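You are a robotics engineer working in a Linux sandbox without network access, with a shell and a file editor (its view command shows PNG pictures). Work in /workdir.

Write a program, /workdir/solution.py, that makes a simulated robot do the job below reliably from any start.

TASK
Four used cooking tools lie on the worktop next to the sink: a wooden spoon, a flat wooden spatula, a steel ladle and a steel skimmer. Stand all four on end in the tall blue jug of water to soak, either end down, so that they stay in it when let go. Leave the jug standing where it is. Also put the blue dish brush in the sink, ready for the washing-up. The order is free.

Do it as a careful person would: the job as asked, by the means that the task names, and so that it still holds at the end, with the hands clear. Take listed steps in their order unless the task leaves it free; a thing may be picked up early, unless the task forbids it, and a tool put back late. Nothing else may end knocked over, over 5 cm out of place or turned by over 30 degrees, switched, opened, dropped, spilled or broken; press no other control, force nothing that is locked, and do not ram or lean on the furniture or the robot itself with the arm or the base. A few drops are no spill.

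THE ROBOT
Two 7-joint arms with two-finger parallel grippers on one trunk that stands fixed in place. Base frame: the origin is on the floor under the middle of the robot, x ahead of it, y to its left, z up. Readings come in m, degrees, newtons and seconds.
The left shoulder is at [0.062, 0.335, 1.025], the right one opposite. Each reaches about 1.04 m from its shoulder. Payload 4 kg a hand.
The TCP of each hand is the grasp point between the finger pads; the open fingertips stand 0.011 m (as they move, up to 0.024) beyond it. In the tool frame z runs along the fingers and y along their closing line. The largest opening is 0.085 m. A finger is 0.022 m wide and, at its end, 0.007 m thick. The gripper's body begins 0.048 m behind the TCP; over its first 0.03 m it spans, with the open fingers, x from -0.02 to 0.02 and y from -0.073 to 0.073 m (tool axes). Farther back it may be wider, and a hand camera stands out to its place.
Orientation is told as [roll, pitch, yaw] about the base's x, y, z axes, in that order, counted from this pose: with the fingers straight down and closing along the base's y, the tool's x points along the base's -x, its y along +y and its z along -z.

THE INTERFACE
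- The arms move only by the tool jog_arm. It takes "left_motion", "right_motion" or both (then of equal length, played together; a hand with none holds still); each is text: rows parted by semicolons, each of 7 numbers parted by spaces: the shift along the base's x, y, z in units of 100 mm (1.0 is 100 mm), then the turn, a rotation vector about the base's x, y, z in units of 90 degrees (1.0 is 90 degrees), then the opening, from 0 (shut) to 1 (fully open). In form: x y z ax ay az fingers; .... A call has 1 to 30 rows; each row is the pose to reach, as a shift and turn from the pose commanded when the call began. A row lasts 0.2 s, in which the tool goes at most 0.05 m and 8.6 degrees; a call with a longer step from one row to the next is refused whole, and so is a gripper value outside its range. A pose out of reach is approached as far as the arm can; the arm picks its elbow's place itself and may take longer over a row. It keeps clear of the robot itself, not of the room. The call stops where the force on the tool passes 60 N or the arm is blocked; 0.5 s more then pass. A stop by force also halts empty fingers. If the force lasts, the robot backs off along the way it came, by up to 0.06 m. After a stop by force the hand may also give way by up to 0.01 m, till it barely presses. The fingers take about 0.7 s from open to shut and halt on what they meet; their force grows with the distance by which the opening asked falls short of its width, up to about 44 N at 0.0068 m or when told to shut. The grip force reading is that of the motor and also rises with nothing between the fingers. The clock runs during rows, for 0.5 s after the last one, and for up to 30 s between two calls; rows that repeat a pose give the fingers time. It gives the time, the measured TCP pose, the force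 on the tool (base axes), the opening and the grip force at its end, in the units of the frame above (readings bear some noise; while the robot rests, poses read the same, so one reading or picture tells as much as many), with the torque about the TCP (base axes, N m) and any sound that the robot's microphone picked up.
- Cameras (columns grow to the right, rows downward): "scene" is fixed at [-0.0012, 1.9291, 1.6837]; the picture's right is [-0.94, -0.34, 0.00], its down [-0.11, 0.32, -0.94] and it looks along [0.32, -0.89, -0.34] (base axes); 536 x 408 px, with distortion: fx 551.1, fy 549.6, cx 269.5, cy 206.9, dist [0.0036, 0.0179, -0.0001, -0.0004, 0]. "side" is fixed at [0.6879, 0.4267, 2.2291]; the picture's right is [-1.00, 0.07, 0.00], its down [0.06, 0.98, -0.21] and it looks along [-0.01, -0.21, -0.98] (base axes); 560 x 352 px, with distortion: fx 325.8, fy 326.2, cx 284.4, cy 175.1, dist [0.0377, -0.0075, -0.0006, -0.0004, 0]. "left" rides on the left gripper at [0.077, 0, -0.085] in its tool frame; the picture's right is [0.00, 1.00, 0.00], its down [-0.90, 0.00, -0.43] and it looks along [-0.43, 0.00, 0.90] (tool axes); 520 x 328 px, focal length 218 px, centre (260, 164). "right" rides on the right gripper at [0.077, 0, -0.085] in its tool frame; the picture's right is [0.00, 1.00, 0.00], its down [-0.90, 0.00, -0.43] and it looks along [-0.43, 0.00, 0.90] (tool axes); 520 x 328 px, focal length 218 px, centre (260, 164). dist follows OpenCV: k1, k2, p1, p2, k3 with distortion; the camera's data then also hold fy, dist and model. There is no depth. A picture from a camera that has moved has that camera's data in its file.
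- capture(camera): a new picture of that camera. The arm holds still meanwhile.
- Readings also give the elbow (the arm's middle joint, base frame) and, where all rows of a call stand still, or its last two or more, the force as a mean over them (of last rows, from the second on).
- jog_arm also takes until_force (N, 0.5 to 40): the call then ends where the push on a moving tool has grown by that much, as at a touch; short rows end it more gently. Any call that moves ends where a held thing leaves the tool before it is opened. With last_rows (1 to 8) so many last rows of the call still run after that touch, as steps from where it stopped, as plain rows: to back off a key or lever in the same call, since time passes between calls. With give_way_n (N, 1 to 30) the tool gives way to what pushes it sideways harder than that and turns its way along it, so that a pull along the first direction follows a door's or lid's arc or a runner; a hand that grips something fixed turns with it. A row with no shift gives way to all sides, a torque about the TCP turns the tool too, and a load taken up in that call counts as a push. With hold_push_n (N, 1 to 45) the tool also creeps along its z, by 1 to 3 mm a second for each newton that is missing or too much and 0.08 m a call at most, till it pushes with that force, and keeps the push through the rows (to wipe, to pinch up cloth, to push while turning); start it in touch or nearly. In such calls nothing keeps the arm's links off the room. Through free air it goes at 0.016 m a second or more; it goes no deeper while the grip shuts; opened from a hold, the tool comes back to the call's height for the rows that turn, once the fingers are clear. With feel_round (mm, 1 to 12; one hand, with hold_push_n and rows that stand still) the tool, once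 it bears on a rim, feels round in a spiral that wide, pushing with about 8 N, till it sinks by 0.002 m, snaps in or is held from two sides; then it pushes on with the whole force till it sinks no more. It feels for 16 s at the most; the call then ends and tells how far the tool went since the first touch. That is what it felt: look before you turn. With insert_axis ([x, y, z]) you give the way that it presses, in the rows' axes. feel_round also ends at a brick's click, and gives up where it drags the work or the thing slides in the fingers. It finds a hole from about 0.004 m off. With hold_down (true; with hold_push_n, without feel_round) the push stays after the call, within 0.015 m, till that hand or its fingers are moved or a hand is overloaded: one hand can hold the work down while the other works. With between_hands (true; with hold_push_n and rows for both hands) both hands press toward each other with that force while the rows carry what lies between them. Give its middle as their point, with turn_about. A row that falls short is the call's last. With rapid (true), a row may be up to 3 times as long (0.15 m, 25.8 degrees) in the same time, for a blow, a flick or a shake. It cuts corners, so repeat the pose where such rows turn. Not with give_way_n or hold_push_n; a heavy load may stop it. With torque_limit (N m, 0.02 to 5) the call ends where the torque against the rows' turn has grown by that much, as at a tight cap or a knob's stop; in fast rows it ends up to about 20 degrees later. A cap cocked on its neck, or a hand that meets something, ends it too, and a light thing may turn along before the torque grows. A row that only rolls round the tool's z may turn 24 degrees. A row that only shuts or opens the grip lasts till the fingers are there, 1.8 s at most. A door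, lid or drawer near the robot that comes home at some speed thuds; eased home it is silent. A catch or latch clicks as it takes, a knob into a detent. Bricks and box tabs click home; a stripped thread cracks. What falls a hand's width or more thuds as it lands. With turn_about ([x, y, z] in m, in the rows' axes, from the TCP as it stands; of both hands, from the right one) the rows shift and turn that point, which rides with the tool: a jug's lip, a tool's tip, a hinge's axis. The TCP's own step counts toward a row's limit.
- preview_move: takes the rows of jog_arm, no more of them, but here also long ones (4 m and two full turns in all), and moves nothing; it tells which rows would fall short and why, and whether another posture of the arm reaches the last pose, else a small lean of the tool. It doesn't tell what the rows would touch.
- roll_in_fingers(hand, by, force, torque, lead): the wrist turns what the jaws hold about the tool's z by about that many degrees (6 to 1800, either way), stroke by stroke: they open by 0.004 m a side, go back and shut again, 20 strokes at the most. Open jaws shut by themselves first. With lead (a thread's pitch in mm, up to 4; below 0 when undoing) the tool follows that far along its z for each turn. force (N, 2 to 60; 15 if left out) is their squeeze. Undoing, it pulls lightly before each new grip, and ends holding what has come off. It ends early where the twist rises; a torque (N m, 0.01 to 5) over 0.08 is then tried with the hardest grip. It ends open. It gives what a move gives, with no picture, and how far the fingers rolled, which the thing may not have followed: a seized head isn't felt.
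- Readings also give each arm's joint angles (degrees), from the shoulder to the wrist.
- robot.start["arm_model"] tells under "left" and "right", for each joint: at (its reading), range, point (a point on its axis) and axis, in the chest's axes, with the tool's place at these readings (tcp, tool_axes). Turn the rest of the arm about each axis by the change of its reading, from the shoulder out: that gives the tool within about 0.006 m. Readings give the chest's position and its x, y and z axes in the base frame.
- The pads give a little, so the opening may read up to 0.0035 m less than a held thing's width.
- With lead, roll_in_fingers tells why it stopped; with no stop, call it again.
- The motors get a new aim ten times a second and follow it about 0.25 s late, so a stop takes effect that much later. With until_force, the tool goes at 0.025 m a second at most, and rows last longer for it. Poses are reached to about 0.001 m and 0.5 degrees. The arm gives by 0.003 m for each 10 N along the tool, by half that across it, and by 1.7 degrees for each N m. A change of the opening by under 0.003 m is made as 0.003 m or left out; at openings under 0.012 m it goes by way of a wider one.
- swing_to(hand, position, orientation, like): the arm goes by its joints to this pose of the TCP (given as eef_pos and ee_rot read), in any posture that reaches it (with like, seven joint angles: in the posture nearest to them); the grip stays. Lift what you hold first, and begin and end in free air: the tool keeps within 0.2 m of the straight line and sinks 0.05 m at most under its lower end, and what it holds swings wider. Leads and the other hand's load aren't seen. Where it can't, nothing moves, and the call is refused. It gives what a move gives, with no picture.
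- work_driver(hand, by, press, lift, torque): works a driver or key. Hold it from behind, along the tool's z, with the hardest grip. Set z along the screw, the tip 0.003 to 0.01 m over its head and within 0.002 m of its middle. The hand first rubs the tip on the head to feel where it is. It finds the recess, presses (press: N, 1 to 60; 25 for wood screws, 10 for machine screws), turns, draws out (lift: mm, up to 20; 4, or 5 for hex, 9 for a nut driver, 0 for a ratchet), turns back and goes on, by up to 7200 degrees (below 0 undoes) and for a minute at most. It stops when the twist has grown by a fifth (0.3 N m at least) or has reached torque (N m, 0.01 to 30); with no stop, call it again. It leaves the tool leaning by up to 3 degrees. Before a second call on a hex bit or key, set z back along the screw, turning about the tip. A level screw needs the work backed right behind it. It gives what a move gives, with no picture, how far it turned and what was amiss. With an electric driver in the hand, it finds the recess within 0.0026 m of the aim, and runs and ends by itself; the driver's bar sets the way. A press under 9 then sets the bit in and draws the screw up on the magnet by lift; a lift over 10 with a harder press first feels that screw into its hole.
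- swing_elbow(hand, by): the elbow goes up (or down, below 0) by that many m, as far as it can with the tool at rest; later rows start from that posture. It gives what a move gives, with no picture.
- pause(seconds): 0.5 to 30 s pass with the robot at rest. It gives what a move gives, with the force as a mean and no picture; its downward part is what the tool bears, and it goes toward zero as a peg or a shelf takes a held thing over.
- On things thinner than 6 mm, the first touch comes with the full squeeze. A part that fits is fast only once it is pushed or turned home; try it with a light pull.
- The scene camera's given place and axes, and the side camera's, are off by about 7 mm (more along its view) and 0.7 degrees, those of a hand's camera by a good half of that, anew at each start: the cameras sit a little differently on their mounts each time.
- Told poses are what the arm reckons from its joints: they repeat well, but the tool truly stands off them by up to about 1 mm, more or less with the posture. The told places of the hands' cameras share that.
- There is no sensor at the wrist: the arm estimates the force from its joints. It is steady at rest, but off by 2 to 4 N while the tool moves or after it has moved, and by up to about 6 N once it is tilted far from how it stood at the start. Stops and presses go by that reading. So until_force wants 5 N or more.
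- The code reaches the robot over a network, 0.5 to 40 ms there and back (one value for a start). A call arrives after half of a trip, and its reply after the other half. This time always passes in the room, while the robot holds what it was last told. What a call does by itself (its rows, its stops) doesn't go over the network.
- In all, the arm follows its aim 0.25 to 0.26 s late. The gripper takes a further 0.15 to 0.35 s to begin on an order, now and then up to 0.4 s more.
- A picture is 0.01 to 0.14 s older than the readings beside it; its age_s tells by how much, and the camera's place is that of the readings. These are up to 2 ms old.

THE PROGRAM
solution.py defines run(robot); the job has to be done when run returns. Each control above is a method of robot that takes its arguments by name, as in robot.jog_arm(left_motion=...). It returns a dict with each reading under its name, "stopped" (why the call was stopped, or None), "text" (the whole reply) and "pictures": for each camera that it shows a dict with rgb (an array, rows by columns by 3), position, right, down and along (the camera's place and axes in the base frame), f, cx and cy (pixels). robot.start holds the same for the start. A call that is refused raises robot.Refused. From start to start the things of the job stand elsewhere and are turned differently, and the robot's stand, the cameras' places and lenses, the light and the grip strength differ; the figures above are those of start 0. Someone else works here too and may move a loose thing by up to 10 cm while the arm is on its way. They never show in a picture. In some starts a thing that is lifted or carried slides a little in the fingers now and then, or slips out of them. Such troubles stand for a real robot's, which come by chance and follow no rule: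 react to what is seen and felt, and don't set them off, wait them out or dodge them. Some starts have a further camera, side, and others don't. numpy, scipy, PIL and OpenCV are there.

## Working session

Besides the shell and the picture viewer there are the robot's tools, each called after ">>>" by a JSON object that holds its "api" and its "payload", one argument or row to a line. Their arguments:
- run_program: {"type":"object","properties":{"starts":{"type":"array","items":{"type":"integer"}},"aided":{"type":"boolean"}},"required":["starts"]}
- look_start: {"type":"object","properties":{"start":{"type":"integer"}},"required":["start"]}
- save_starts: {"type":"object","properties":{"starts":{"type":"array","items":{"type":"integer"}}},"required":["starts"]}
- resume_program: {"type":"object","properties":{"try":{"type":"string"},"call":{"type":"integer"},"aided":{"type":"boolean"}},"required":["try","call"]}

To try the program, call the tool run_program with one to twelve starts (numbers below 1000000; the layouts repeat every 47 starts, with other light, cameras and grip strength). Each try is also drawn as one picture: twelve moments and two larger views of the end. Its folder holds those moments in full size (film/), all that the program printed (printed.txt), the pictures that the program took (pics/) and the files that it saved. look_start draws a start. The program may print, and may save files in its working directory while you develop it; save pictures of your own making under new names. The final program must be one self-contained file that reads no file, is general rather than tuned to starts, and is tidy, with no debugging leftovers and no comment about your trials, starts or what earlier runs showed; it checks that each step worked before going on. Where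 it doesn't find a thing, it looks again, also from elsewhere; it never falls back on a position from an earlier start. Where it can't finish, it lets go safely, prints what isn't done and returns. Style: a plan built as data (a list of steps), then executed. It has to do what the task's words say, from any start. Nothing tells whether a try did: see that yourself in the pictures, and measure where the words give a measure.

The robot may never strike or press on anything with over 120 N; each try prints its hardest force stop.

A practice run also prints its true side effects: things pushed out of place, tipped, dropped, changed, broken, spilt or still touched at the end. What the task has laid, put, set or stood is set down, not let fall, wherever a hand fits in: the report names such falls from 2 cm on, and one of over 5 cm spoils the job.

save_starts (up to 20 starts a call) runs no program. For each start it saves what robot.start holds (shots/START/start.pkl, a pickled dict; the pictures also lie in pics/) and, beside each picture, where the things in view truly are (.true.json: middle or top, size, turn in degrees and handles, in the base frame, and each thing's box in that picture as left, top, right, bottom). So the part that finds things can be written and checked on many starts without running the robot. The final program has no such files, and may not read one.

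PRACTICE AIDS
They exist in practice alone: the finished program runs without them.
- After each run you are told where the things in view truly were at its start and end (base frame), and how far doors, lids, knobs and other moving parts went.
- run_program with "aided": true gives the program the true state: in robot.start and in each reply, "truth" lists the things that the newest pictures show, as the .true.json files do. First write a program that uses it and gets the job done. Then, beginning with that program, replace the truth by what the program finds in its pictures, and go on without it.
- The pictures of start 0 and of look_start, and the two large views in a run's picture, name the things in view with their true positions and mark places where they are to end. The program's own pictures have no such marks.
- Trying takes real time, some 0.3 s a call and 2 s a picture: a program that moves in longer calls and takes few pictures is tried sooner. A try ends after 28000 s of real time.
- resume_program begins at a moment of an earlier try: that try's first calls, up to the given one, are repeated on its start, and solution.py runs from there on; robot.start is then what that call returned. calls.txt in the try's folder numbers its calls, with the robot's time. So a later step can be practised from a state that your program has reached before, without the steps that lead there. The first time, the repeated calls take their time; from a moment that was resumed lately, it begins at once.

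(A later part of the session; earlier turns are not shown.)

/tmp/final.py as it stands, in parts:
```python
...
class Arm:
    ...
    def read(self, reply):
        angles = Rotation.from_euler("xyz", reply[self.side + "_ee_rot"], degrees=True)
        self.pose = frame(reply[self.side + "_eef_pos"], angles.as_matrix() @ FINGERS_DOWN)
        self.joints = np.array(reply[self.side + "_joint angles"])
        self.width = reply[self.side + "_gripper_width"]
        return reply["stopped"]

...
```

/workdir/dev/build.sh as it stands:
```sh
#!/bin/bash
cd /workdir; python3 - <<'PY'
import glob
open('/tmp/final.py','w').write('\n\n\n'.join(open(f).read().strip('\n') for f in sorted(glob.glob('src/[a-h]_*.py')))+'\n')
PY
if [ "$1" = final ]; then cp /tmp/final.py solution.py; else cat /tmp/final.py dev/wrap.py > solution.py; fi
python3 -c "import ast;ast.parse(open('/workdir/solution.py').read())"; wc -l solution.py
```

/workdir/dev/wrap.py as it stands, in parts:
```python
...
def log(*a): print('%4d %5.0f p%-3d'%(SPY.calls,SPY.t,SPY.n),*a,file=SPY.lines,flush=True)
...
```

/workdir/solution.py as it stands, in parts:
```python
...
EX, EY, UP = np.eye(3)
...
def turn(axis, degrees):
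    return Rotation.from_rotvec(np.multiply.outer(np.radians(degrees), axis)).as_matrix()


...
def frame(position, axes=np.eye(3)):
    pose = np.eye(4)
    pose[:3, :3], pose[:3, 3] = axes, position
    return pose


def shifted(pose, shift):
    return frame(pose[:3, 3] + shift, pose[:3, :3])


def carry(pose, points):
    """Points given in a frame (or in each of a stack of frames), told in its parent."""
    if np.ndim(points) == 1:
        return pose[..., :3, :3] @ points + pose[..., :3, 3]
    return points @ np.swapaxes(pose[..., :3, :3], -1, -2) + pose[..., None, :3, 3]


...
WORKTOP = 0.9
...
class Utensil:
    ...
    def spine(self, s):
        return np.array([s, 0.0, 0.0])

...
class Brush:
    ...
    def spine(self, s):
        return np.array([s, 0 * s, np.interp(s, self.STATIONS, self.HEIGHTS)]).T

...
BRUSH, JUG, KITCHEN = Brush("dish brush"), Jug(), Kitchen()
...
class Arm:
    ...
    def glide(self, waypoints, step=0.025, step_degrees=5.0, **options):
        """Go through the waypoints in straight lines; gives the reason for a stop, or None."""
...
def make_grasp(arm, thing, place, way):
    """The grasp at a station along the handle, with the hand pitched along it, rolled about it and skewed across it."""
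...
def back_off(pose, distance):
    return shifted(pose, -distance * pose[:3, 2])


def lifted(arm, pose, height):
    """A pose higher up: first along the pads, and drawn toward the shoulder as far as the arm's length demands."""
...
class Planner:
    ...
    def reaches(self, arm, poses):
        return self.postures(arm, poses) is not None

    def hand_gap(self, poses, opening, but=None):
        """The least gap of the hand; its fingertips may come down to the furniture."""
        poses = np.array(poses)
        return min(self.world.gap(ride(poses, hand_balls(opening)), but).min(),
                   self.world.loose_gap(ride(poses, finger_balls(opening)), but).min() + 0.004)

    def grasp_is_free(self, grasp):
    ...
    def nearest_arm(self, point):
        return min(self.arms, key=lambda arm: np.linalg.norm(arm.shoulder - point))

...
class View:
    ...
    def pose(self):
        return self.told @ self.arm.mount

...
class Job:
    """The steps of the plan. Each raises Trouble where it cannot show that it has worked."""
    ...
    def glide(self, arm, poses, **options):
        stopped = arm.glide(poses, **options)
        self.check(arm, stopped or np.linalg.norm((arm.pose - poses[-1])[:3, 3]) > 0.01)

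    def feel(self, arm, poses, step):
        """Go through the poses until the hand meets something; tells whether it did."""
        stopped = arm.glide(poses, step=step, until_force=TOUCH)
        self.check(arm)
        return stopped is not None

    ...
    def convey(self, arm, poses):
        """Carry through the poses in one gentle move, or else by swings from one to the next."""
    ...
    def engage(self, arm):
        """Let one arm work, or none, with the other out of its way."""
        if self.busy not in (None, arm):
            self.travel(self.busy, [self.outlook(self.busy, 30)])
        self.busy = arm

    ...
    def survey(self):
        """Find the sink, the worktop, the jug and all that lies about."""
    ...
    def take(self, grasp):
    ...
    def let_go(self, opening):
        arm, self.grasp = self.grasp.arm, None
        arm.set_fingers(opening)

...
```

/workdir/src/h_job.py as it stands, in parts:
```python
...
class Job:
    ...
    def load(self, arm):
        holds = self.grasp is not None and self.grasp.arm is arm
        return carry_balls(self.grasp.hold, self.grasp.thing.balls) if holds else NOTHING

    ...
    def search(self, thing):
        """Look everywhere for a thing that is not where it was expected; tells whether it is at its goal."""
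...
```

>>> {"api": "run_program", "payload": {
  "starts": [47,120,116,100,99,105,107,111,123,96],
  "aided": true
}}

```text
start 47: the program ran to its end; ended at 739 s after 316 calls; force stops 0; side effects: dish brush tipped; picture: runs/027_start47/film.png
truly, at the start (base frame, m): wooden spoon middle [0.667, 0.228, 0.904], turned 0.0 degrees; enamel jug middle [1.03, -0.081, 0.995], turned 43.0 degrees; wooden spatula middle [0.557, 0.173, 0.904], turned 0.0 degrees; ladle middle [0.675, -0.149, 0.913], turned 158.0 degrees; skimmer middle [0.577, -0.108, 0.902], turned 0.0 degrees; dish brush middle [0.838, 0.209, 0.92], turned -104.0 degrees; sink bowl inside top [0.767, 0.64, 0.73], turned -90.0 degrees
truly, at the end (base frame, m): wooden spoon middle [1.017, -0.089, 1.052], turned 4.0 degrees; enamel jug middle [1.03, -0.083, 0.995], turned 40.0 degrees; wooden spatula middle [1.025, -0.078, 1.057], turned 176.0 degrees; ladle middle [1.01, -0.073, 1.051], turned -11.0 degrees; skimmer middle [0.988, -0.087, 1.062], turned 12.0 degrees; dish brush middle [0.722, 0.573, 0.743], turned -118.0 degrees; sink bowl inside top [0.767, 0.64, 0.73], turned -90.0 degrees
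truly, parts that move: tap lever turns from 0 (shut) to 40 (open) degrees: -0 at the start, -0 to -0 on the way, -0 at the end; tap spout turns from 0 (shut) to 60 (open) degrees: 0 at the start, 0 to 0 on the way, 0 at the end
calls 316 pics 74 t 738.9 troubles: {'dish brush slipped out of fingers': 1, 'dish brush is not where it was': 1, 'there is no way to take spatula': 1, 'spatula is not where it was': 1, 'spatula slipped out of fingers': 1, 'skimmer slipped out of fingers': 1}

start 120: the program ran to its end; ended at 509 s after 205 calls; force stops 0; side effects: none; picture: runs/027_start120/film.png
truly, at the start (base frame, m): wooden spoon middle [0.667, 0.078, 0.904], turned 0.0 degrees; enamel jug middle [0.977, -0.334, 0.995], turned -30.0 degrees; wooden spatula middle [0.557, 0.023, 0.904], turned 0.0 degrees; ladle middle [0.675, -0.299, 0.913], turned 158.0 degrees; skimmer middle [0.577, -0.258, 0.902], turned 0.0 degrees; dish brush middle [0.946, -0.085, 0.92], turned -80.0 degrees; sink bowl inside top [0.767, 0.49, 0.73], turned -90.0 degrees
truly, at the end (base frame, m): wooden spoon middle [0.956, -0.296, 1.054], turned -55.0 degrees; enamel jug middle [0.975, -0.323, 0.995], turned -41.0 degrees; wooden spatula middle [0.985, -0.31, 1.055], turned -111.0 degrees; ladle middle [0.967, -0.283, 1.051], turned -34.0 degrees; skimmer middle [0.94, -0.331, 1.064], turned -149.0 degrees; dish brush middle [0.767, 0.413, 0.75], turned 27.0 degrees; sink bowl inside top [0.767, 0.49, 0.73], turned -90.0 degrees
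truly, parts that move: tap lever turns from 0 (shut) to 40 (open) degrees: -0 at the start, -0 to -0 on the way, -0 at the end; tap spout turns from 0 (shut) to 60 (open) degrees: 0 at the start, 0 to 0 on the way, 0 at the end
calls 205 pics 44 t 509.1 troubles: {}

start 116: the program ran to its end; ended at 539 s after 228 calls; force stops 0; side effects: none; picture: runs/027_start116/film.png
truly, at the start (base frame, m): wooden spoon middle [0.667, 0.028, 0.904], turned 0.0 degrees; enamel jug middle [0.935, -0.391, 0.995], turned 74.0 degrees; wooden spatula middle [0.557, -0.027, 0.904], turned 0.0 degrees; ladle middle [0.675, -0.349, 0.913], turned 158.0 degrees; skimmer middle [0.577, -0.308, 0.902], turned 0.0 degrees; dish brush middle [0.955, -0.165, 0.92], turned -74.0 degrees; sink bowl inside top [0.767, 0.44, 0.73], turned -90.0 degrees
truly, at the end (base frame, m): wooden spoon middle [0.929, -0.437, 1.049], turned -130.0 degrees; enamel jug middle [0.934, -0.392, 0.995], turned 74.0 degrees; wooden spatula middle [0.954, -0.423, 1.054], turned 73.0 degrees; ladle middle [0.946, -0.401, 1.052], turned -78.0 degrees; skimmer middle [0.947, -0.435, 1.062], turned -106.0 degrees; dish brush middle [0.764, 0.355, 0.75], turned -31.0 degrees; sink bowl inside top [0.767, 0.44, 0.73], turned -90.0 degrees
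truly, parts that move: tap lever turns from 0 (shut) to 40 (open) degrees: -0 at the start, -0 to -0 on the way, -0 at the end; tap spout turns from 0 (shut) to 60 (open) degrees: 0 at the start, 0 to 0 on the way, 0 at the end; sink unit cupboard door turns from 0 (shut) to 94 (open) degrees: 0 at the start, 0 to 0 on the way, 0 at the end
calls 228 pics 53 t 539.3 troubles: {'spatula slipped out of fingers': 1, 'spatula is not where it was': 1}

start 100: the program ran to its end; ended at 428 s after 193 calls; force stops 0; side effects: none; picture: runs/027_start100/film.png
truly, at the start (base frame, m): wooden spoon middle [0.667, 0.028, 0.904], turned 0.0 degrees; enamel jug middle [0.904, -0.367, 0.995], turned 8.0 degrees; wooden spatula middle [0.557, -0.027, 0.904], turned 0.0 degrees; ladle middle [0.675, -0.349, 0.913], turned 158.0 degrees; skimmer middle [0.577, -0.308, 0.902], turned 0.0 degrees; dish brush middle [0.913, -0.075, 0.92], turned 14.0 degrees; sink bowl inside top [0.767, 0.44, 0.73], turned -90.0 degrees
truly, at the end (base frame, m): wooden spoon middle [0.886, -0.369, 1.053], turned -80.0 degrees; enamel jug middle [0.904, -0.367, 0.995], turned 8.0 degrees; wooden spatula middle [0.909, -0.376, 1.057], turned -96.0 degrees; ladle middle [0.897, -0.386, 1.053], turned -104.0 degrees; skimmer middle [0.89, -0.346, 1.062], turned -51.0 degrees; dish brush middle [0.763, 0.448, 0.75], turned 70.0 degrees; sink bowl inside top [0.767, 0.44, 0.73], turned -90.0 degrees
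truly, parts that move: tap lever turns from 0 (shut) to 40 (open) degrees: -0 at the start, -0 to -0 on the way, -0 at the end; tap spout turns from 0 (shut) to 60 (open) degrees: 0 at the start, 0 to 0 on the way, 0 at the end; sink unit cupboard door turns from 0 (shut) to 94 (open) degrees: 0 at the start, 0 to 0 on the way, 0 at the end
calls 193 pics 46 t 428.2 troubles: {'skimmer slipped out of fingers': 1}

start 99: the program ran to its end; ended at 400 s after 178 calls; force stops 0; side effects: none; picture: runs/027_start99/film.png
truly, at the start (base frame, m): wooden spoon middle [0.452, 0.491, 0.904], turned 45.0 degrees; enamel jug middle [0.798, 0.659, 0.995], turned 132.0 degrees; wooden spatula middle [0.413, 0.375, 0.904], turned 45.0 degrees; ladle middle [0.724, 0.231, 0.913], turned -157.0 degrees; skimmer middle [0.626, 0.19, 0.902], turned 45.0 degrees; dish brush middle [0.532, 0.581, 0.92], turned -38.0 degrees; sink bowl inside top [0.231, 0.853, 0.73], turned -45.0 degrees
truly, at the end (base frame, m): wooden spoon middle [0.836, 0.634, 1.05], turned -34.0 degrees; enamel jug middle [0.798, 0.659, 0.995], turned 132.0 degrees; wooden spatula middle [0.811, 0.667, 1.056], turned 18.0 degrees; ladle middle [0.794, 0.653, 1.051], turned 48.0 degrees; skimmer middle [0.821, 0.663, 1.063], turned 19.0 degrees; dish brush middle [0.324, 0.768, 0.75], turned 60.0 degrees; sink bowl inside top [0.231, 0.853, 0.73], turned -45.0 degrees
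truly, parts that move: tap spout turns from 0 (shut) to 60 (open) degrees: 0 at the start, 0 to 0 on the way, 0 at the end; tap lever turns from 0 (shut) to 40 (open) degrees: -0 at the start, -0 to -0 on the way, -0 at the end; sink unit cupboard door turns from 0 (shut) to 94 (open) degrees: 0 at the start, 0 to 0 on the way, 0 at the end
calls 178 pics 45 t 400.2 troubles: {'dish brush is not where it was': 1}

start 105: the program ran to its end; ended at 405 s after 171 calls; force stops 0; side effects: none; picture: runs/027_start105/film.png
truly, at the start (base frame, m): wooden spoon middle [0.562, -0.381, 0.904], turned -45.0 degrees; enamel jug middle [0.656, -0.777, 0.995], turned 129.0 degrees; wooden spatula middle [0.445, -0.342, 0.904], turned -45.0 degrees; ladle middle [0.302, -0.653, 0.913], turned 113.0 degrees; skimmer middle [0.261, -0.555, 0.902], turned -45.0 degrees; dish brush middle [0.632, -0.583, 0.92], turned -118.0 degrees; sink bowl inside top [0.924, -0.161, 0.73], turned -135.0 degrees
truly, at the end (base frame, m): wooden spoon middle [0.682, -0.788, 1.052], turned -100.0 degrees; enamel jug middle [0.656, -0.777, 0.995], turned 129.0 degrees; wooden spatula middle [0.697, -0.784, 1.054], turned 131.0 degrees; ladle middle [0.696, -0.801, 1.052], turned -106.0 degrees; skimmer middle [0.665, -0.822, 1.062], turned -142.0 degrees; dish brush middle [0.862, -0.22, 0.75], turned 165.0 degrees; sink bowl inside top [0.924, -0.161, 0.73], turned -135.0 degrees
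truly, parts that move: tap lever turns from 0 (shut) to 40 (open) degrees: -0 at the start, -0 to -0 on the way, -0 at the end; tap spout turns from 0 (shut) to 60 (open) degrees: 0 at the start, 0 to 0 on the way, 0 at the end; right sink unit sink cupboard door turns from 0 (shut) to 94 (open) degrees: 0 at the start, 0 to 0 on the way, 0 at the end; sink unit cupboard door turns from 0 (shut) to 94 (open) degrees: 0 at the start, 0 to 0 on the way, 0 at the end
calls 171 pics 39 t 405.0 troubles: {}

start 107: the program ran to its end; ended at 388 s after 169 calls; force stops 0; side effects: none; picture: runs/027_start107/film.png
truly, at the start (base frame, m): wooden spoon middle [0.667, 0.028, 0.904], turned 0.0 degrees; enamel jug middle [0.86, -0.445, 0.995], turned -70.0 degrees; wooden spatula middle [0.557, -0.027, 0.904], turned 0.0 degrees; ladle middle [0.675, -0.349, 0.913], turned 158.0 degrees; skimmer middle [0.577, -0.308, 0.902], turned 0.0 degrees; dish brush middle [0.786, 0.013, 0.92], turned -78.0 degrees; sink bowl inside top [0.767, 0.44, 0.73], turned -90.0 degrees
truly, at the end (base frame, m): wooden spoon middle [0.842, -0.432, 1.056], turned -110.0 degrees; enamel jug middle [0.86, -0.445, 0.995], turned -70.0 degrees; wooden spatula middle [0.877, -0.428, 1.054], turned -118.0 degrees; ladle middle [0.87, -0.404, 1.052], turned -59.0 degrees; skimmer middle [0.858, -0.398, 1.063], turned -60.0 degrees; dish brush middle [0.766, 0.358, 0.75], turned -31.0 degrees; sink bowl inside top [0.767, 0.44, 0.73], turned -90.0 degrees
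truly, parts that move: tap lever turns from 0 (shut) to 40 (open) degrees: -0 at the start, -0 to -0 on the way, -0 at the end; tap spout turns from 0 (shut) to 60 (open) degrees: 0 at the start, 0 to 0 on the way, 0 at the end
calls 169 pics 41 t 388.2 troubles: {}

start 111: the program ran to its end; ended at 382 s after 172 calls; force stops 0; side effects: none; picture: runs/027_start111/film.png
truly, at the start (base frame, m): wooden spoon middle [0.667, -0.022, 0.904], turned 0.0 degrees; enamel jug middle [0.918, -0.128, 0.995], turned -10.0 degrees; wooden spatula middle [0.557, -0.077, 0.904], turned 0.0 degrees; ladle middle [0.675, -0.399, 0.913], turned 158.0 degrees; skimmer middle [0.577, -0.358, 0.902], turned 0.0 degrees; dish brush middle [0.951, 0.081, 0.92], turned 176.0 degrees; sink bowl inside top [0.767, 0.39, 0.73], turned -90.0 degrees
truly, at the end (base frame, m): wooden spoon middle [0.895, -0.12, 1.055], turned -60.0 degrees; enamel jug middle [0.918, -0.128, 0.995], turned -10.0 degrees; wooden spatula middle [0.919, -0.116, 1.053], turned -89.0 degrees; ladle middle [0.905, -0.1, 1.052], turned -37.0 degrees; skimmer middle [0.883, -0.1, 1.061], turned -7.0 degrees; dish brush middle [0.765, 0.393, 0.75], turned -120.0 degrees; sink bowl inside top [0.767, 0.39, 0.73], turned -90.0 degrees
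truly, parts that move: tap spout turns from 0 (shut) to 60 (open) degrees: 0 at the start, 0 to 0 on the way, 0 at the end; tap lever turns from 0 (shut) to 40 (open) degrees: -0 at the start, -0 to -0 on the way, -0 at the end
calls 172 pics 39 t 381.9 troubles: {}

start 123: the program ran to its end; ended at 374 s after 164 calls; force stops 0; side effects: none; picture: runs/027_start123/film.png
truly, at the start (base frame, m): wooden spoon middle [0.667, 0.028, 0.904], turned 0.0 degrees; enamel jug middle [0.897, -0.325, 0.995], turned 76.0 degrees; wooden spatula middle [0.557, -0.027, 0.904], turned 0.0 degrees; ladle middle [0.675, -0.349, 0.913], turned 158.0 degrees; skimmer middle [0.577, -0.308, 0.902], turned 0.0 degrees; dish brush middle [0.814, 0.08, 0.92], turned 112.0 degrees; sink bowl inside top [0.767, 0.44, 0.73], turned -90.0 degrees
truly, at the end (base frame, m): wooden spoon middle [0.892, -0.335, 1.051], turned -38.0 degrees; enamel jug middle [0.897, -0.325, 0.995], turned 76.0 degrees; wooden spatula middle [0.917, -0.351, 1.053], turned -106.0 degrees; ladle middle [0.908, -0.328, 1.052], turned -54.0 degrees; skimmer middle [0.891, -0.323, 1.062], turned -32.0 degrees; dish brush middle [0.763, 0.319, 0.75], turned 165.0 degrees; sink bowl inside top [0.767, 0.44, 0.73], turned -90.0 degrees
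truly, parts that move: tap lever turns from 0 (shut) to 40 (open) degrees: -0 at the start, -0 to -0 on the way, -0 at the end; tap spout turns from 0 (shut) to 60 (open) degrees: 0 at the start, 0 to 0 on the way, 0 at the end; right sink unit sink cupboard door turns from 0 (shut) to 94 (open) degrees: 0 at the start, 0 to 0 on the way, 0 at the end; sink unit cupboard door turns from 0 (shut) to 94 (open) degrees: 0 at the start, 0 to 0 on the way, 0 at the end
calls 164 pics 39 t 374.0 troubles: {}

start 96: the program ran to its end; ended at 381 s after 170 calls; force stops 0; side effects: none; picture: runs/027_start96/film.png
truly, at the start (base frame, m): wooden spoon middle [0.667, 0.028, 0.904], turned 0.0 degrees; enamel jug middle [0.945, -0.245, 0.995], turned 153.0 degrees; wooden spatula middle [0.557, -0.027, 0.904], turned 0.0 degrees; ladle middle [0.675, -0.349, 0.913], turned 158.0 degrees; skimmer middle [0.577, -0.308, 0.902], turned 0.0 degrees; dish brush middle [0.877, 0.075, 0.921], turned -80.0 degrees; sink bowl inside top [0.767, 0.44, 0.73], turned -90.0 degrees
truly, at the end (base frame, m): wooden spoon middle [0.977, -0.27, 1.051], turned -155.0 degrees; enamel jug middle [0.944, -0.253, 0.995], turned 158.0 degrees; wooden spatula middle [0.99, -0.249, 1.053], turned -46.0 degrees; ladle middle [0.974, -0.288, 1.052], turned -150.0 degrees; skimmer middle [0.956, -0.286, 1.062], turned -170.0 degrees; dish brush middle [0.769, 0.36, 0.75], turned -35.0 degrees; sink bowl inside top [0.767, 0.44, 0.73], turned -90.0 degrees
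truly, parts that move: tap lever turns from 0 (shut) to 40 (open) degrees: -0 at the start, -0 to -0 on the way, -0 at the end; tap spout turns from 0 (shut) to 60 (open) degrees: 0 at the start, 0 to 0 on the way, 0 at the end; sink unit cupboard door turns from 0 (shut) to 94 (open) degrees: 0 at the start, 0 to 0 on the way, 0 at the end
calls 170 pics 40 t 380.8 troubles: {}
```

```bash
cd /workdir && sed -n 1,75p runs/027_start47/log.txt | cut -c1-200; ls runs/027_start47 | head -60
```

```text
  10    21 p4     kitchen [-1.7 -4.6 -0.2] 1.6s
  10    21 p4     jug [-5.9  0.3 -7. ] c0.74
  18    37 p8     jug [-0.1 -0.8 -3. ] c0.76
  18    37 p8     lying brush search [3. 1. 0.] yaw-0 tilt0 c0.64 1.1s
  18    37 p8     lying spatula search [-2. -1.  2.] yaw0 tilt89 c0.68 1.3s
  18    37 p8     lying spoon search [-2. -0. -1.] yaw-0 tilt91 c0.59 1.2s
  18    37 p8     lying ladle search [ 1. -1.  0.] yaw1 tilt90 c0.44 1.5s
  18    37 p8     lying skimmer search [-1.  0.  0.] yaw-1 tilt90 c0.34 1.6s
  18    37 p8     move brush left [ 0.16  1.    0.   24.    0.  ]  0.2s
  21    54 p9     lying brush search [0. 2. 0.] yaw0 tilt0 c0.63 0.5s
  21    54 p9     move brush left [ 0.16  1.    0.   24.    0.  ]  0.3s
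  24    58 p10    still True [0. 2. 0.] yaw0 tilt0
  28    67 p10     stop jog_arm stopped in row 6 (left hand): the held thing left the tool; the commanded pose is now the 
  28    67 p10  TROUBLE in advance the dish brush slipped out of the fingers
  29    69 p10  SEARCH brush
  38    89 p14    jug [-0.1 -1.1 -3. ] c0.63
  38    89 p14    lying brush search [-28.  -3.  -7.] yaw1 tilt138 c0.09 1.2s
  38    89 p14    move brush left [  0.16   1.     0.   -24.     0.  ]  0.3s
  42   104 p15    lying brush search [-32.  -4.  -7.] yaw1 tilt138 c0.14 0.7s
  42   104 p15    move brush left [  0.16   1.     0.   -24.     0.  ]  0.3s
  45   108 p16    still False [-32.  -4.  -7.] yaw1 tilt138
  45   108 p16  TROUBLE in advance the dish brush is not where it was
  45   108 p16    move brush left [  0.16   1.     0.   -24.     0.  ]  0.3s
  48   111 p17    lying brush search [-30.  -4.  -7.] yaw1 tilt138 c0.13 0.6s
  48   111 p17    move brush left [  0.16   1.     0.   -24.     0.  ]  0.3s
  52   120 p17    felt [-1.  0.  7.] [1.7, -0.4, 2.7]
  54   124 p17    taken w 0.0172 45.6
  54   124 p17    route 3 [  5.  60.   3.  25.  -3.  70. -89.] [-33.  58.   0.  28. -22.  83. -26.] True 0.1s
  60   143 p17    felt [-0. -0. 33.] [2.3, 1.3, 3.3]
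  66   156 p18    in sink True
  66   156 p18  advance brush True
  69   163 p19    jug [-0. -1. -3.] c0.62
  69   163 p19  TROUBLE in advance there is no way to take the wooden spatula
  71   176 p20    jug [ 0.2 -1.  -3. ] c0.63
  71   176 p20    move ladle right [0.22 1.   0.   0.   0.  ]  0.3s
  74   184 p21    lying ladle search [2. 0. 0.] yaw1 tilt90 c0.45 1.0s
  74   184 p21    move ladle right [0.22 1.   0.   0.   0.  ]  0.3s
  77   190 p22    still True [2. 0. 0.] yaw1 tilt90
  81   197 p22    taken w 0.012 46.4
  84   203 p23    hold [ 1. -0.  0.] yaw23 tilt179 -> [ 1. -0.  0.] yaw23 tilt179
  84   203 p23    jug [ 0.3 -1.2 -3. ] c0.66
  84   203 p23    insertion az114 lean17 risk0.0 0.2s
  88   212 p24    hold [1. 0. 0.] yaw14 tilt173 -> [0. 0. 0.] yaw14 tilt173
  92   224 p25    below True
  93   229 p25    felt [ 0. -0.  8.] [-0.9, 2.5, 1.8]
  96   238 p25    inserted True [ 39.  63.  72.  82.  26. -63. -61.]
  99   243 p26    soaking ladle [ 1. -2. 15.] yaw71 tilt160 az144
  99   243 p26  advance ladle True
 101   245 p27    jug [ 0.4 -1.  -3. ] c0.59
 101   245 p27    move spatula right [0.1 1.  0.  0.  0. ] relay to [-0.155 -0.97   0.902] 7.6s
 104   260 p28    lying spatula search [-0. -1.  2.] yaw-0 tilt89 c0.68 1.0s
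 104   260 p28    move spatula right [0.1 1.  0.  0.  0. ] relay to [-0.155 -0.97   0.902] 7.3s
 107   273 p29    still True [-0. -1.  2.] yaw-0 tilt89
 109   278 p29    felt [ 0. -0.  6.] [-0.3, 0.7, 1.6]
 111   282 p29    taken w 0.012 45.9
 114   290 p29    felt [ 1. -0. 32.] [-0.3, 0.3, 1.3]
 117   293 p29  advance spatula False
 120   301 p30     (truth: wooden spatula [0.557, 0.173, 0.904] -> [0.668, -0.175, 0.902] -20.0 90 )
 120   301 p30    jug [ 0.5 -0.8 -3. ] c0.59
 120   301 p30    move spatula right [0.22 1.   0.   0.   0.  ]  0.3s
 123   309 p31    lying spatula search [-1. -1.  0.] yaw-0 tilt90 c0.54 1.0s
 123   309 p31    move spatula right [0.22 1.   0.   0.   0.  ]  0.3s
 126   314 p32    still False [-1. -1.  0.] yaw-0 tilt90
 126   314 p32  TROUBLE in advance the wooden spatula is not where it was
 130   324 p33    jug [ 0.5 -0.5 -3. ] c0.59
 130   324 p33    move spatula right [0.22 1.   0.   0.   0.  ]  0.3s
 133   333 p34    lying spatula search [-1. -1.  0.] yaw-0 tilt90 c0.53 1.0s
 133   333 p34    move spatula right [0.22 1.   0.   0.   0.  ]  0.3s
 137   343 p34    felt [ 1. -0.  6.] [-0.5, 0.1, 0.0]
 139   347 p34    taken w 0.012 46.0
 141   350 p34     stop jog_arm stopped in row 17 (right hand): the held thing left the tool; the commanded pose is now th
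 141   350 p34  TROUBLE in advance the wooden spatula slipped out of the fingers
 142   352 p34  SEARCH spatula
 151   368 p38    jug [ 0.3 -0.9 -3. ] c0.61
 151   368 p38    lying spatula search [-0. -1.  3.] yaw0 tilt91 c0.59 2.1s
calls.txt
cap_001_far.pkl
cap_002_far.pkl
cap_003_far.pkl
cap_004_far.pkl
cap_005_near.pkl
cap_006_near.pkl
cap_007_near.pkl
cap_008_near.pkl
cap_009_look_brush.pkl
cap_010_hover_brush.pkl
cap_011_near_brush.pkl
cap_012_near_brush.pkl
cap_013_near_brush.pkl
cap_014_near_brush.pkl
cap_015_look_brush.pkl
cap_016_hover_brush.pkl
cap_017_look_brush.pkl
cap_018_sink_brush.pkl
cap_019_check_spatula.pkl
cap_020_check_ladle.pkl
cap_021_look_ladle.pkl
cap_022_hover_ladle.pkl
cap_023_stand_ladle.pkl
cap_024_via_ladle.pkl
cap_025_hover_ladle.pkl
cap_026_check_ladle.pkl
cap_027_check_spatula.pkl
cap_028_look_spatula.pkl
cap_029_hover_spatula.pkl
cap_030_check_spatula.pkl
cap_031_look_spatula.pkl
cap_032_hover_spatula.pkl
cap_033_check_spatula.pkl
cap_034_look_spatula.pkl
cap_035_near_spatula.pkl
cap_036_near_spatula.pkl
cap_037_near_spatula.pkl
cap_038_near_spatula.pkl
cap_039_check_spatula.pkl
cap_040_look_spatula.pkl
cap_041_hover_spatula.pkl
cap_042_check_spatula.pkl
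cap_043_look_spatula.pkl
cap_044_hover_spatula.pkl
cap_045_stand_spatula.pkl
cap_046_via_spatula.pkl
cap_047_hover_spatula.pkl
cap_048_check_spatula.pkl
cap_049_check_spatula.pkl
cap_050_check_skimmer.pkl
cap_051_look_skimmer.pkl
cap_052_hover_skimmer.pkl
cap_053_near_skimmer.pkl
cap_054_near_skimmer.pkl
cap_055_near_skimmer.pkl
cap_056_near_skimmer.pkl
cap_057_check_skimmer.pkl
cap_058_look_skimmer.pkl
cap_059_hover_skimmer.pkl
```

View /workdir/runs/027_start47/film.png

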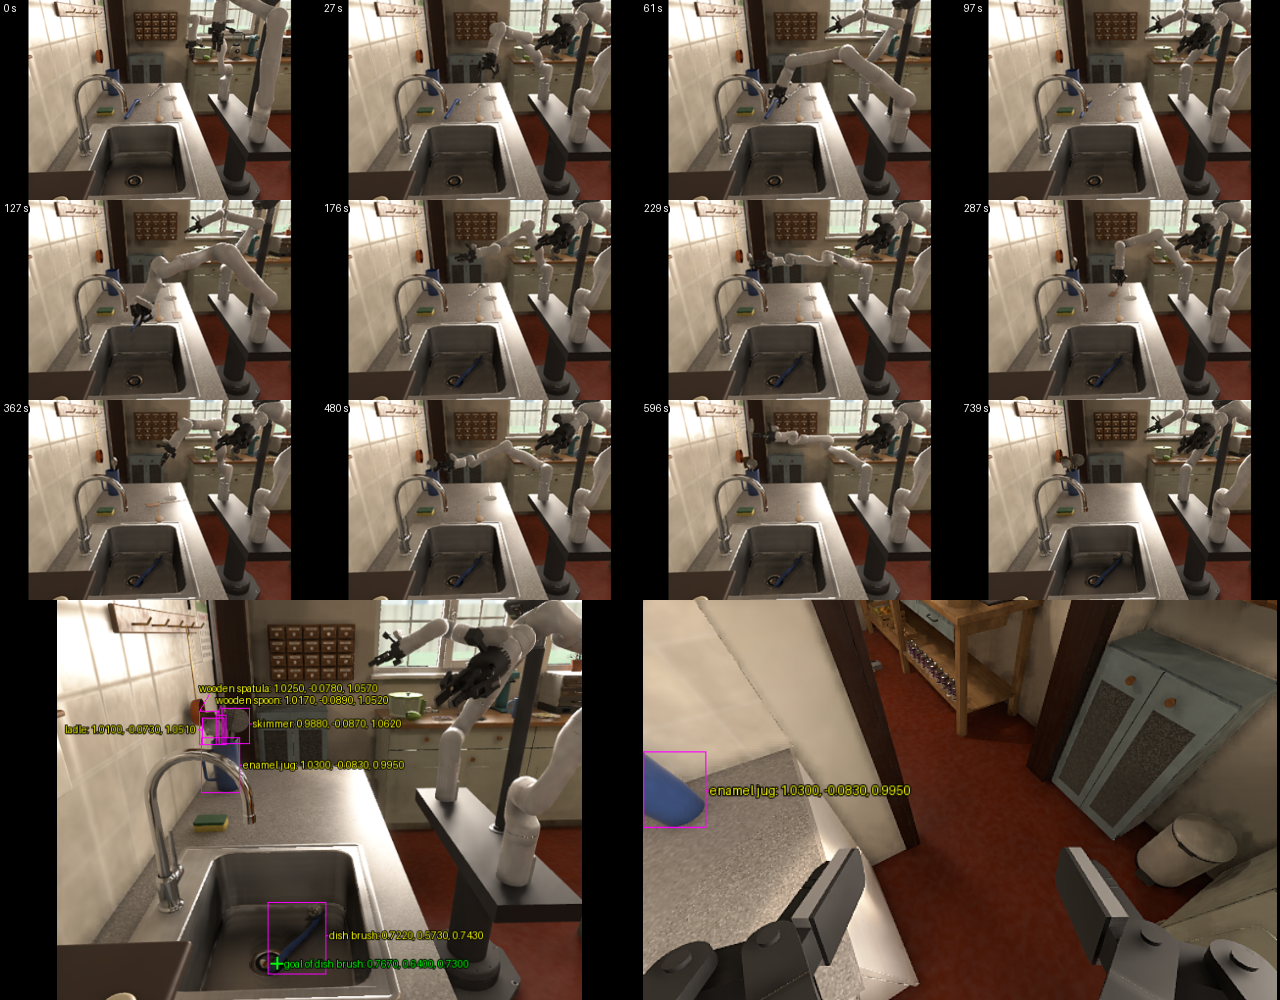

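```bash
cd /workdir && awk '$1>=22 && $1<=30' runs/027_start47/raw.txt | cut -c1-420; echo; awk '$1>=49 && $1<=63' runs/027_start47/raw.txt | cut -c1-300; grep -l "dish brush slipped" runs/*/log.txt
```

```text
22 jog_a l n3  [0.7731, 0.2119, 1.0672] F [1.7, -0.3, 0.2] w 0.0483 0.0 [  4  43 -14  44   9  69  91] | t: 57.1
23 swing l n1  [0.815, 0.1792, 0.9828] F [1.0, -0.7, -1.6] w 0.0483 0.2 [10 52 -1 42  0 63 94] | t: 58.3
25 jog_a l n10 6.0 [0.8241, 0.1767, 0.9368] F [1.3, 0.4, 0.9] w 0.0483 0.0 [10 55 -1 44  0 57 93] | t: 60.9
26 jog_a l n11 6.0 [0.8244, 0.1768, 0.931] F [-0.4, 0.6, 5.0] w 0.0483 1.1 [10 55 -2 45  0 56 94] | t: 63.7
27 jog_a l n3  [0.8256, 0.176, 0.9279] F [1.2, 0.5, 3.0] w 0.0164 45.5 [10 55 -2 45  0 56 94] | t: 65.4
28 jog_a l n6  [0.8139, 0.179, 0.9702] F [1.8, -0.3, 1.3] w 0.0 36.8 [10 52 -2 44  0 60 94] | t: 67.3
29 jog_a l n3  [0.8139, 0.179, 0.97] F [1.8, -0.3, 1.3] w 0.0399 0.0 [10 52 -2 44  0 60 94] | t: 69.2
30 swing l n1  [0.3889, 0.5199, 1.3299] F [2.2, -0.6, 2.8] w 0.0399 0.0 [-29 -28   1 103   0  43   0] | t: 74.7

49 jog_a l n3  [0.8163, 0.2522, 1.0668] F [2.6, 0.3, 0.6] w 0.0483 0.1 [  7  51   3  28  -2  77 -90] | t: 114.1
50 swing l n1  [0.863, 0.2652, 0.9828] F [1.9, 1.5, 0.2] w 0.0483 0.0 [  5  61   3  22  -3  73 -89] | t: 115.2
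51 jog_a l n11 6.0 [0.8768, 0.2645, 0.9366] F [1.5, 2.4, 0.1] w 0.0483 0.0 [  5  64   3  23  -3  69 -89] | t: 118.0
52 jog_a l n10 6.0 [0.8777, 0.2642, 0.9314] F [1.7, -0.4, 2.7] w 0.0483 0.3 [  5  65   3  23  -3  68 -89] | t: 120.3
53 jog_a l n3  [0.8779, 0.264, 0.9332] F [2.3, -0.1, 4.5] w 0.0172 46.2 [  5  64   3  24  -3  67 -89] | t: 122.1
54 jog_a l n6  [0.8616, 0.2653, 0.9762] F [2.8, 1.8, 0.4] w 0.0172 45.6 [  5  60   3  25  -3  70 -89] | t: 123.8
55 swing l n1  [0.7779, 0.4929, 0.9761] F [1.7, -2.0, -1.7] w 0.0164 45.8 [-20  50  -1  47 -15  64 -47] | t: 126.9
56 swing l n1  [0.7152, 0.608, 0.9841] F [2.3, -0.2, -2.0] w 0.0164 45.8 [-32  51   0  43 -21  75 -26] | t: 128.7
57 swing l n1  [0.7316, 0.635, 0.9831] F [0.3, 1.0, -0.7] w 0.0164 45.8 [-34  58   0  28 -22  83 -26] | t: 130.1
58 jog_a l n30 6.0 [0.7402, 0.6387, 0.844] F [3.6, -1.0, -1.4] w 0.0164 46.0 [-34  64  -2  42 -22  65 -19] | t: 136.6
59 jog_a l n15 6.0 [0.7498, 0.6328, 0.7746] F [2.6, -0.5, 0.1] w 0.0164 45.8 [-33  70  -2  42 -23  59 -17] | t: 140.2
60 jog_a l n29 6.0 [0.7501, 0.633, 0.764] F [2.3, 1.3, 3.3] w 0.0164 45.7 [-33  71  -2  41 -23  59 -17] | t: 142.8
61 jog_a l n1  [0.7496, 0.6327, 0.765] F [2.0, 0.8, 2.1] w 0.0164 46.1 [-33  70  -2  42 -23  58 -17] | t: 143.6
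62 jog_a l n3  [0.7496, 0.6328, 0.765] F [2.0, 0.9, 2.1] w 0.0483 0.1 [-33  70  -2  42 -23  58 -17] | t: 145.3
63 jog_a l n20  [0.7318, 0.6354, 0.984] F [1.0, 0.2, -0.5] w 0.0483 0.0 [-34  58   0  28 -21  83 -26] | t: 149.8
runs/012_start17/log.txt
runs/013_start8/log.txt
runs/013_start9/log.txt
runs/027_start47/log.txt
```

```bash
cd /workdir && python3 - <<'E'
import pickle,numpy as np,cv2
ims=[]
for n in ['009_look_brush','010_hover_brush','015_look_brush','016_hover_brush','017_look_brush','018_sink_brush']:
    d=pickle.load(open(f'runs/027_start47/cap_{n}.pkl','rb'))
    p=list(d['pictures'].values())[0]
    ims.append(p['rgb']); print(n,{k:v for k,v in d['truth']['dish brush'].items()})
m=np.vstack([np.hstack(ims[:3]),np.hstack(ims[3:])])
cv2.imwrite('/tmp/m.png',m[...,::-1])
E
```

```text
009_look_brush {'name': 'dish brush', 'centre': [0.838, 0.209, 0.92], 'size': [0.25, 0.05, 0.039], 'yaw': -104.0, 'tilt': 0, 'foot_top_z': [0.9, 0.939], 'handles': [[0.853, 0.272, 0.913]]}
010_hover_brush {'name': 'dish brush', 'centre': [0.838, 0.209, 0.92], 'size': [0.25, 0.05, 0.039], 'yaw': -104.0, 'tilt': 0, 'foot_top_z': [0.9, 0.939], 'handles': [[0.853, 0.272, 0.913]]}
015_look_brush {'name': 'dish brush', 'centre': [0.879, 0.199, 0.913], 'size': [0.25, 0.05, 0.039], 'yaw': -94.0, 'tilt': 138, 'foot_top_z': [0.869, 0.957], 'handles': [[0.889, 0.263, 0.911]]}
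016_hover_brush {'name': 'dish brush', 'centre': [0.879, 0.199, 0.913], 'size': [0.25, 0.05, 0.039], 'yaw': -94.0, 'tilt': 138, 'foot_top_z': [0.869, 0.957], 'handles': [[0.889, 0.263, 0.911]]}
017_look_brush {'name': 'dish brush', 'centre': [0.879, 0.199, 0.913], 'size': [0.25, 0.05, 0.039], 'yaw': -94.0, 'tilt': 138, 'foot_top_z': [0.869, 0.957], 'handles': [[0.889, 0.263, 0.911]]}
018_sink_brush {'name': 'dish brush', 'centre': [0.722, 0.573, 0.743], 'size': [0.25, 0.05, 0.039], 'yaw': -118.0, 'tilt': 138, 'foot_top_z': [0.699, 0.787], 'handles': [[0.757, 0.628, 0.741]]}
```

View /tmp/m.png

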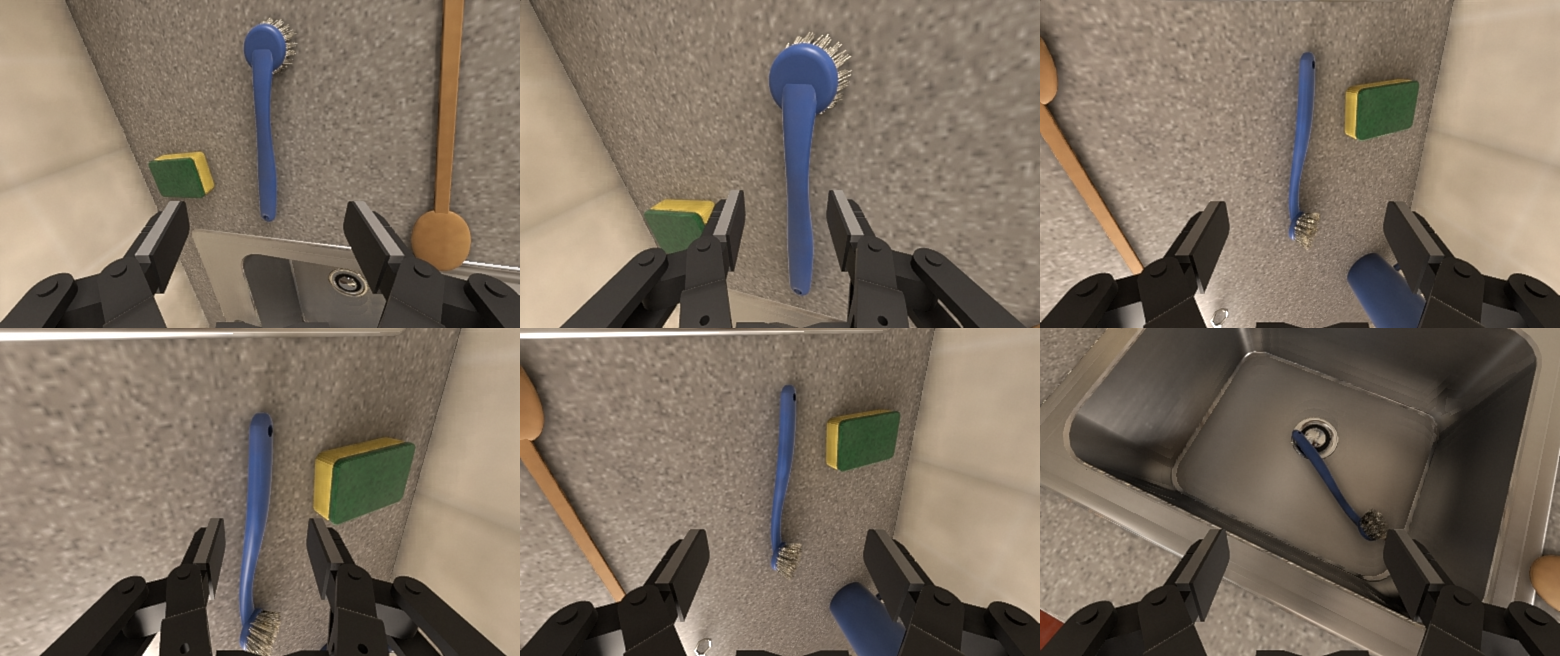

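```bash
cd /workdir && for d in runs/01[2-9]_* runs/02*; do [ -f $d/log.txt ] || continue; python3 - $d <<'E'
import sys,re
d=sys.argv[1]; L=open(d+'/log.txt').read().split('\n'); last=None; out=[]
for l in L:
    m=re.search(r'move brush (\w+) \[(.*?)\]\s*(relay)?',l)
    if m: last=' '.join(m.group(2).split())+(' R' if m.group(3) else '')
    if 'move ' in l and 'move brush' not in l: last=None
    if last and 'taken' in l: out.append('('+last+') '+l.split('taken')[1].split()[1])
    if 'dish brush slipped' in l: out.append('SLIP(%s)'%last)
n=sum('slipped' in l for l in L)
if out and (any('SLIP' in o for o in out) or any(abs(float(o.strip('(').split()[3]))>=16 for o in out if o.startswith('('))): print(d[5:],'slips',n,out)
E
done; ls -d runs/01[2-9]_* runs/02* | wc -l
```

```text
012_start17 slips 1 ['SLIP(0.16 -1. 40. 0. 0.)', '(0.16 -1. 40. 0. 0.) 0.0168']
012_start4 slips 0 ['(0.14 -1. 40. 16. 15.) 0.0192']
013_start0 slips 1 ['(0.14 -1. 20. -16. -15.) 0.0185']
013_start10 slips 0 ['(0.14 1. 30. 16. 15.) 0.018']
013_start8 slips 3 ['(0.14 1. 30. 0. 0.) 0.018', 'SLIP(0.14 1. 30. 0. 0.)', '(0.14 1. 30. 0. 0.) 0.0176', '(0.14 1. 30. 0. 0.) 0.018', '(0.14 1. 30. 0. 0.) 0.0165', '(0.14 1. 30. 0. 0.) 0.018', '(0.14 1. 30. 0. 0.) 0.0172', 'SLIP(0.14 1. 30. 0. 0.)', '(0.14 1. 20. 8. 0.) 0.0187']
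013_start9 slips 1 ['(0.14 1. 0. 0. 0.) 0.018', 'SLIP(0.14 1. 0. 0. 0.)', '(0.14 1. 0. 0. 0.) 0.018']
015_start15 slips 1 ['(0.16 -1. 20. -16. 0.) 0.0172']
015_start16 slips 0 ['(0.16 -1. 50. 16. 15.) 0.017']
015_start19 slips 0 ['(0.14 1. 40. 16. 15.) 0.0171']
015_start20 slips 1 ['(0.14 1. 0. 16. 0.) 0.0189']
015_start22 slips 0 ['(0.14 1. 40. 24. 30. R) 0.016', '(0.14 1. 40. 8. 0.) 0.0179']
016_start47 slips 1 ['(0.14 -1. 10. -16. 0.) 0.0189']
016_start51 slips 0 ['(0.14 -1. 40. 16. 15.) 0.018', '(0.14 -1. 40. 8. 15.) 0.0187']
023_start0 slips 3 ['(0.16 1. 10. 16. 15.) 0.0159']
023_start51 slips 0 ['(0.16 -1. 40. 16. 15.) 0.0167']
023_start53 slips 0 ['(0.14 1. 45. 0. 0. R) 0.0176', '(0.16 1. 0. -16. 0.) 0.0165']
023_start57 slips 0 ['(0.16 1. 30. 16. 15.) 0.0161']
023_start63 slips 2 ['(0.17 -1. 40. 24. 15.) 0.0177']
023_start69 slips 0 ['(0.16 1. 45. 24. 30. R) 0.0148', '(0.15 1. 40. 8. 0.) 0.0172']
023_start94 slips 0 ['(0.16 1. 10. 16. 15.) 0.0163']
024_start100 slips 0 ['(0.15 1. 50. -16. -15.) 0.0179']
024_start104 slips 0 ['(0.16 1. 10. 24. 0.) 0.0163']
024_start108 slips 0 ['(0.16 -1. 30. 16. 0.) 0.0168']
024_start110 slips 0 ['(0.16 -1. 50. 16. 15.) 0.0167']
024_start112 slips 0 ['(0.15 1. 50. -24. 0.) 0.0189']
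024_start116 slips 0 ['(0.16 1. 5. 40. 0. R) 0.0144', '(0.15 1. 30. 8. 0.) 0.0168']
024_start118 slips 0 ['(0.17 -1. 40. 16. 0.) 0.0173']
024_start141 slips 0 ['(0.16 1. 0. 24. 0.) 0.0164']
024_start143 slips 0 ['(0.16 1. 30. 24. 0.) 0.0165']
024_start73 slips 0 ['(0.16 1. 0. 48. 0. R) 0.0148', '(0.16 1. 30. 8. 0.) 0.016']
024_start98 slips 0 ['(0.17 -1. 20. 24. 15.) 0.0173']
027_start100 slips 1 ['(0.15 1. 50. -16. -15.) 0.0179']
027_start116 slips 1 ['(0.16 1. 10. 40. 0. R) 0.0149', '(0.16 1. 30. 8. 0.) 0.0163']
027_start120 slips 0 ['(0.16 1. 0. 48. 0. R) 0.0148', '(0.16 1. 30. 16. 0.) 0.0164']
027_start47 slips 3 ['SLIP(0.16 1. 0. 24. 0.)', '(0.16 1. 0. -24. 0.) 0.0172']
027_start96 slips 0 ['(0.16 1. 30. 24. 0.) 0.0165']
80
```

```bash
cd /workdir && sed -n 80,110p dev/wrap.py; cat dev/probe_brush.py | head -50; cat dev/ed.py; cp -r src /tmp/src_run027
```

```text
spy(Planner,'route',lambda r,dt,s,arm,goal,load: (r is None or len(r)>1) and log('  route',r and len(r),arm.joints.round(),goal.round(),len(load)>0,'%.1fs'%dt))
spy(Planner,'way_up',lambda r,dt,*a: r is None and log('  no way up'))
spy(Job,'feel',lambda r,dt,s,arm,poses,step: r and log('  felt',np.round(1000*(arm.pose-poses[-1])[:3,3]),SPY.last[arm.side+'_wrist_force']))
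spy(Job,'take',lambda r,dt,s,g: log('  taken w',g.arm.width,SPY.last[g.arm.side+'_grasp_force']))
spy(Job,'insert',lambda r,dt,s,p: log('  inserted',r,s.busy.joints.round()))
spy(Job,'advance',lambda r,dt,s,th: log('advance',short(th),r),lambda s,th: setattr(SPY,'thing',th))
spy(Job,'search',None,lambda s,th: log('SEARCH',short(th)))
spy(Job,'lay')
spy(Arm,'can_glide',lambda r,dt,s,p: r or log('  cannot glide',SPY.last['text'][:200],s.joints.round()))
_init=Job.__init__
def init(s,robot): _init(s,robot); robot.job=s
Job.__init__=init
_run=run
def run(robot):
    global SPY
    SPY=Spy(robot); SPY.thing=None; t0=time.process_time()
    _run(SPY)
    log('END cpu %.0fs'%(time.process_time()-t0))
    L=open('log.txt').read().splitlines(); print('calls',SPY.calls,'pics',SPY.n,'t',SPY.t,'troubles:',dict(__import__('collections').Counter(l.split('TROUBLE in ')[1].replace('advance ','').replace('the ','').replace('wooden ','')[:34] for l in L if 'TROUBLE' in l)))

def run(robot):
    np.set_printoptions(precision=3,suppress=True)
    arm=Arm(robot,'left'); arm.opening=0.055
    def see(tag):
        r=robot.capture(camera='scene')
        b=[t for t in r['truth'] if t['name']=='dish brush']
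        print(tag,arm.pose[:3,3],arm.width,b and (np.round(1000*arm.pose[:3,:3].T@(b[0]['centre']-arm.pose[:3,3])),b[0]['yaw'],b[0]['tilt']))
    d=DELTA
    print(arm.pose)
    goal=shifted(arm.pose,d*heading(87.)+0.2*d*UP+DEEP*arm.pose[:3,2]); print(goal[:3,3])
    print(arm.glide([goal],step=0.003)); see('open')
    arm.set_fingers(0); see('shut')
    arm.glide([shifted(arm.pose,0.045*UP-0.01*EX)],step=0.01)
    arm.glide([shifted(arm.pose,0.06*UP-0.05*EX)],step=0.01); see('higher'); h=arm.pose
    for k in range(2):
        arm.glide([shifted(arm.pose,0.15*EY)],step=0.01); see('along')
def edit(p,*pairs):
    s=open(p).read()
    for a,b in pairs:
        assert s.count(a)==1,(p,a,s.count(a)); s=s.replace(a,b)
    open(p,'w').write(s)
def cut(p,a,b):
    s=open(p).read(); i=s.index(a); return s[i:s.index(b,i)] if b else s[i:]
```

```bash
cd /workdir && grep -h "move brush" runs/013_start9/log.txt | head -2; grep -h "move brush" runs/02[37]*/log.txt | awk '{print $6,$7,$8,$9,$10,$11,$12}' | sort | uniq -c | sort -rn | head -5; cat > dev/probe_roll.py <<'E'

def run(robot):
    np.set_printoptions(precision=3,suppress=True)
    job=Job(robot); job.survey(); w=job.world; P=job.planner
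    def see(tag):
        for cam in ('scene',arm.side):
            r=robot.capture(camera=cam)
            b=[t for t in r['truth'] if t['name']=='dish brush']
            if b: break
        print(tag,'w',arm.width,b and (b[0]['centre'],b[0]['yaw'],b[0]['tilt'],b[0]['handles']))
        return b[0]
    arm=P.nearest_arm(w.lying[BRUSH][:3,3]); job.engage(arm)
    for delta in (35,45,55,65,75,90):
        t=see('before %d'%delta)
        if t['tilt']>5: break
        w.lying[BRUSH]=frame([*t['centre'][:2],WORKTOP],turn(UP,t['yaw']))@frame([-0.125,0,0])
        done=False
        for flip,sg in itertools.product((1,-1),(1,-1)):
            g=make_grasp(arm,BRUSH,w.lying[BRUSH],(0.16,flip,0,sg*delta/2,0))
            c=carry(w.lying[BRUSH],BRUSH.spine(0.16))
            end=frame(c,turn(g.pose[:3,0],-sg*delta))@frame(-c)@g.pose
            if P.grasp_is_free(g) and P.reaches(arm,[lifted(arm,g.pose,0.05),shifted(end,0.04*UP),end]) and P.hand_gap([shifted(end,0.01*UP)],0.03,BRUSH)>0.003: done=True; break
        if not done: print('no way',delta); continue
        job.take(g)
        job.convey(arm,[shifted(end,0.045*UP)]); see(' held')
        job.feel(arm,[shifted(end,-0.03*UP)],0.002); see(' down')
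        job.let_go(0.035); see(' open')
        job.glide(arm,[back_off(arm.pose,0.06)],step=0.008); see(' back')
        job.glide(arm,[shifted(arm.pose,0.06*UP)],step=0.01)
    see('end')
E
dev/build.sh final; cat dev/probe_roll.py >> solution.py
```

```text
  18    39 p8     move brush right [0.14 1.   0.   0.   0.  ]  0.4s
  20    60 p9     move brush right [0.14 1.   0.   0.   0.  ]  0.4s
      7 left [ 0.15 1. 40. 8. 0.
      4 left [0.16 1. 0. 0. 0. ]
      4 left [ 0.16 1. 10. 16. 15.
      4 left [ 0.16 1. 0. -24. 0.
      3 left [ 0.17 -1. 40. 0. 0.
1794 solution.py
```

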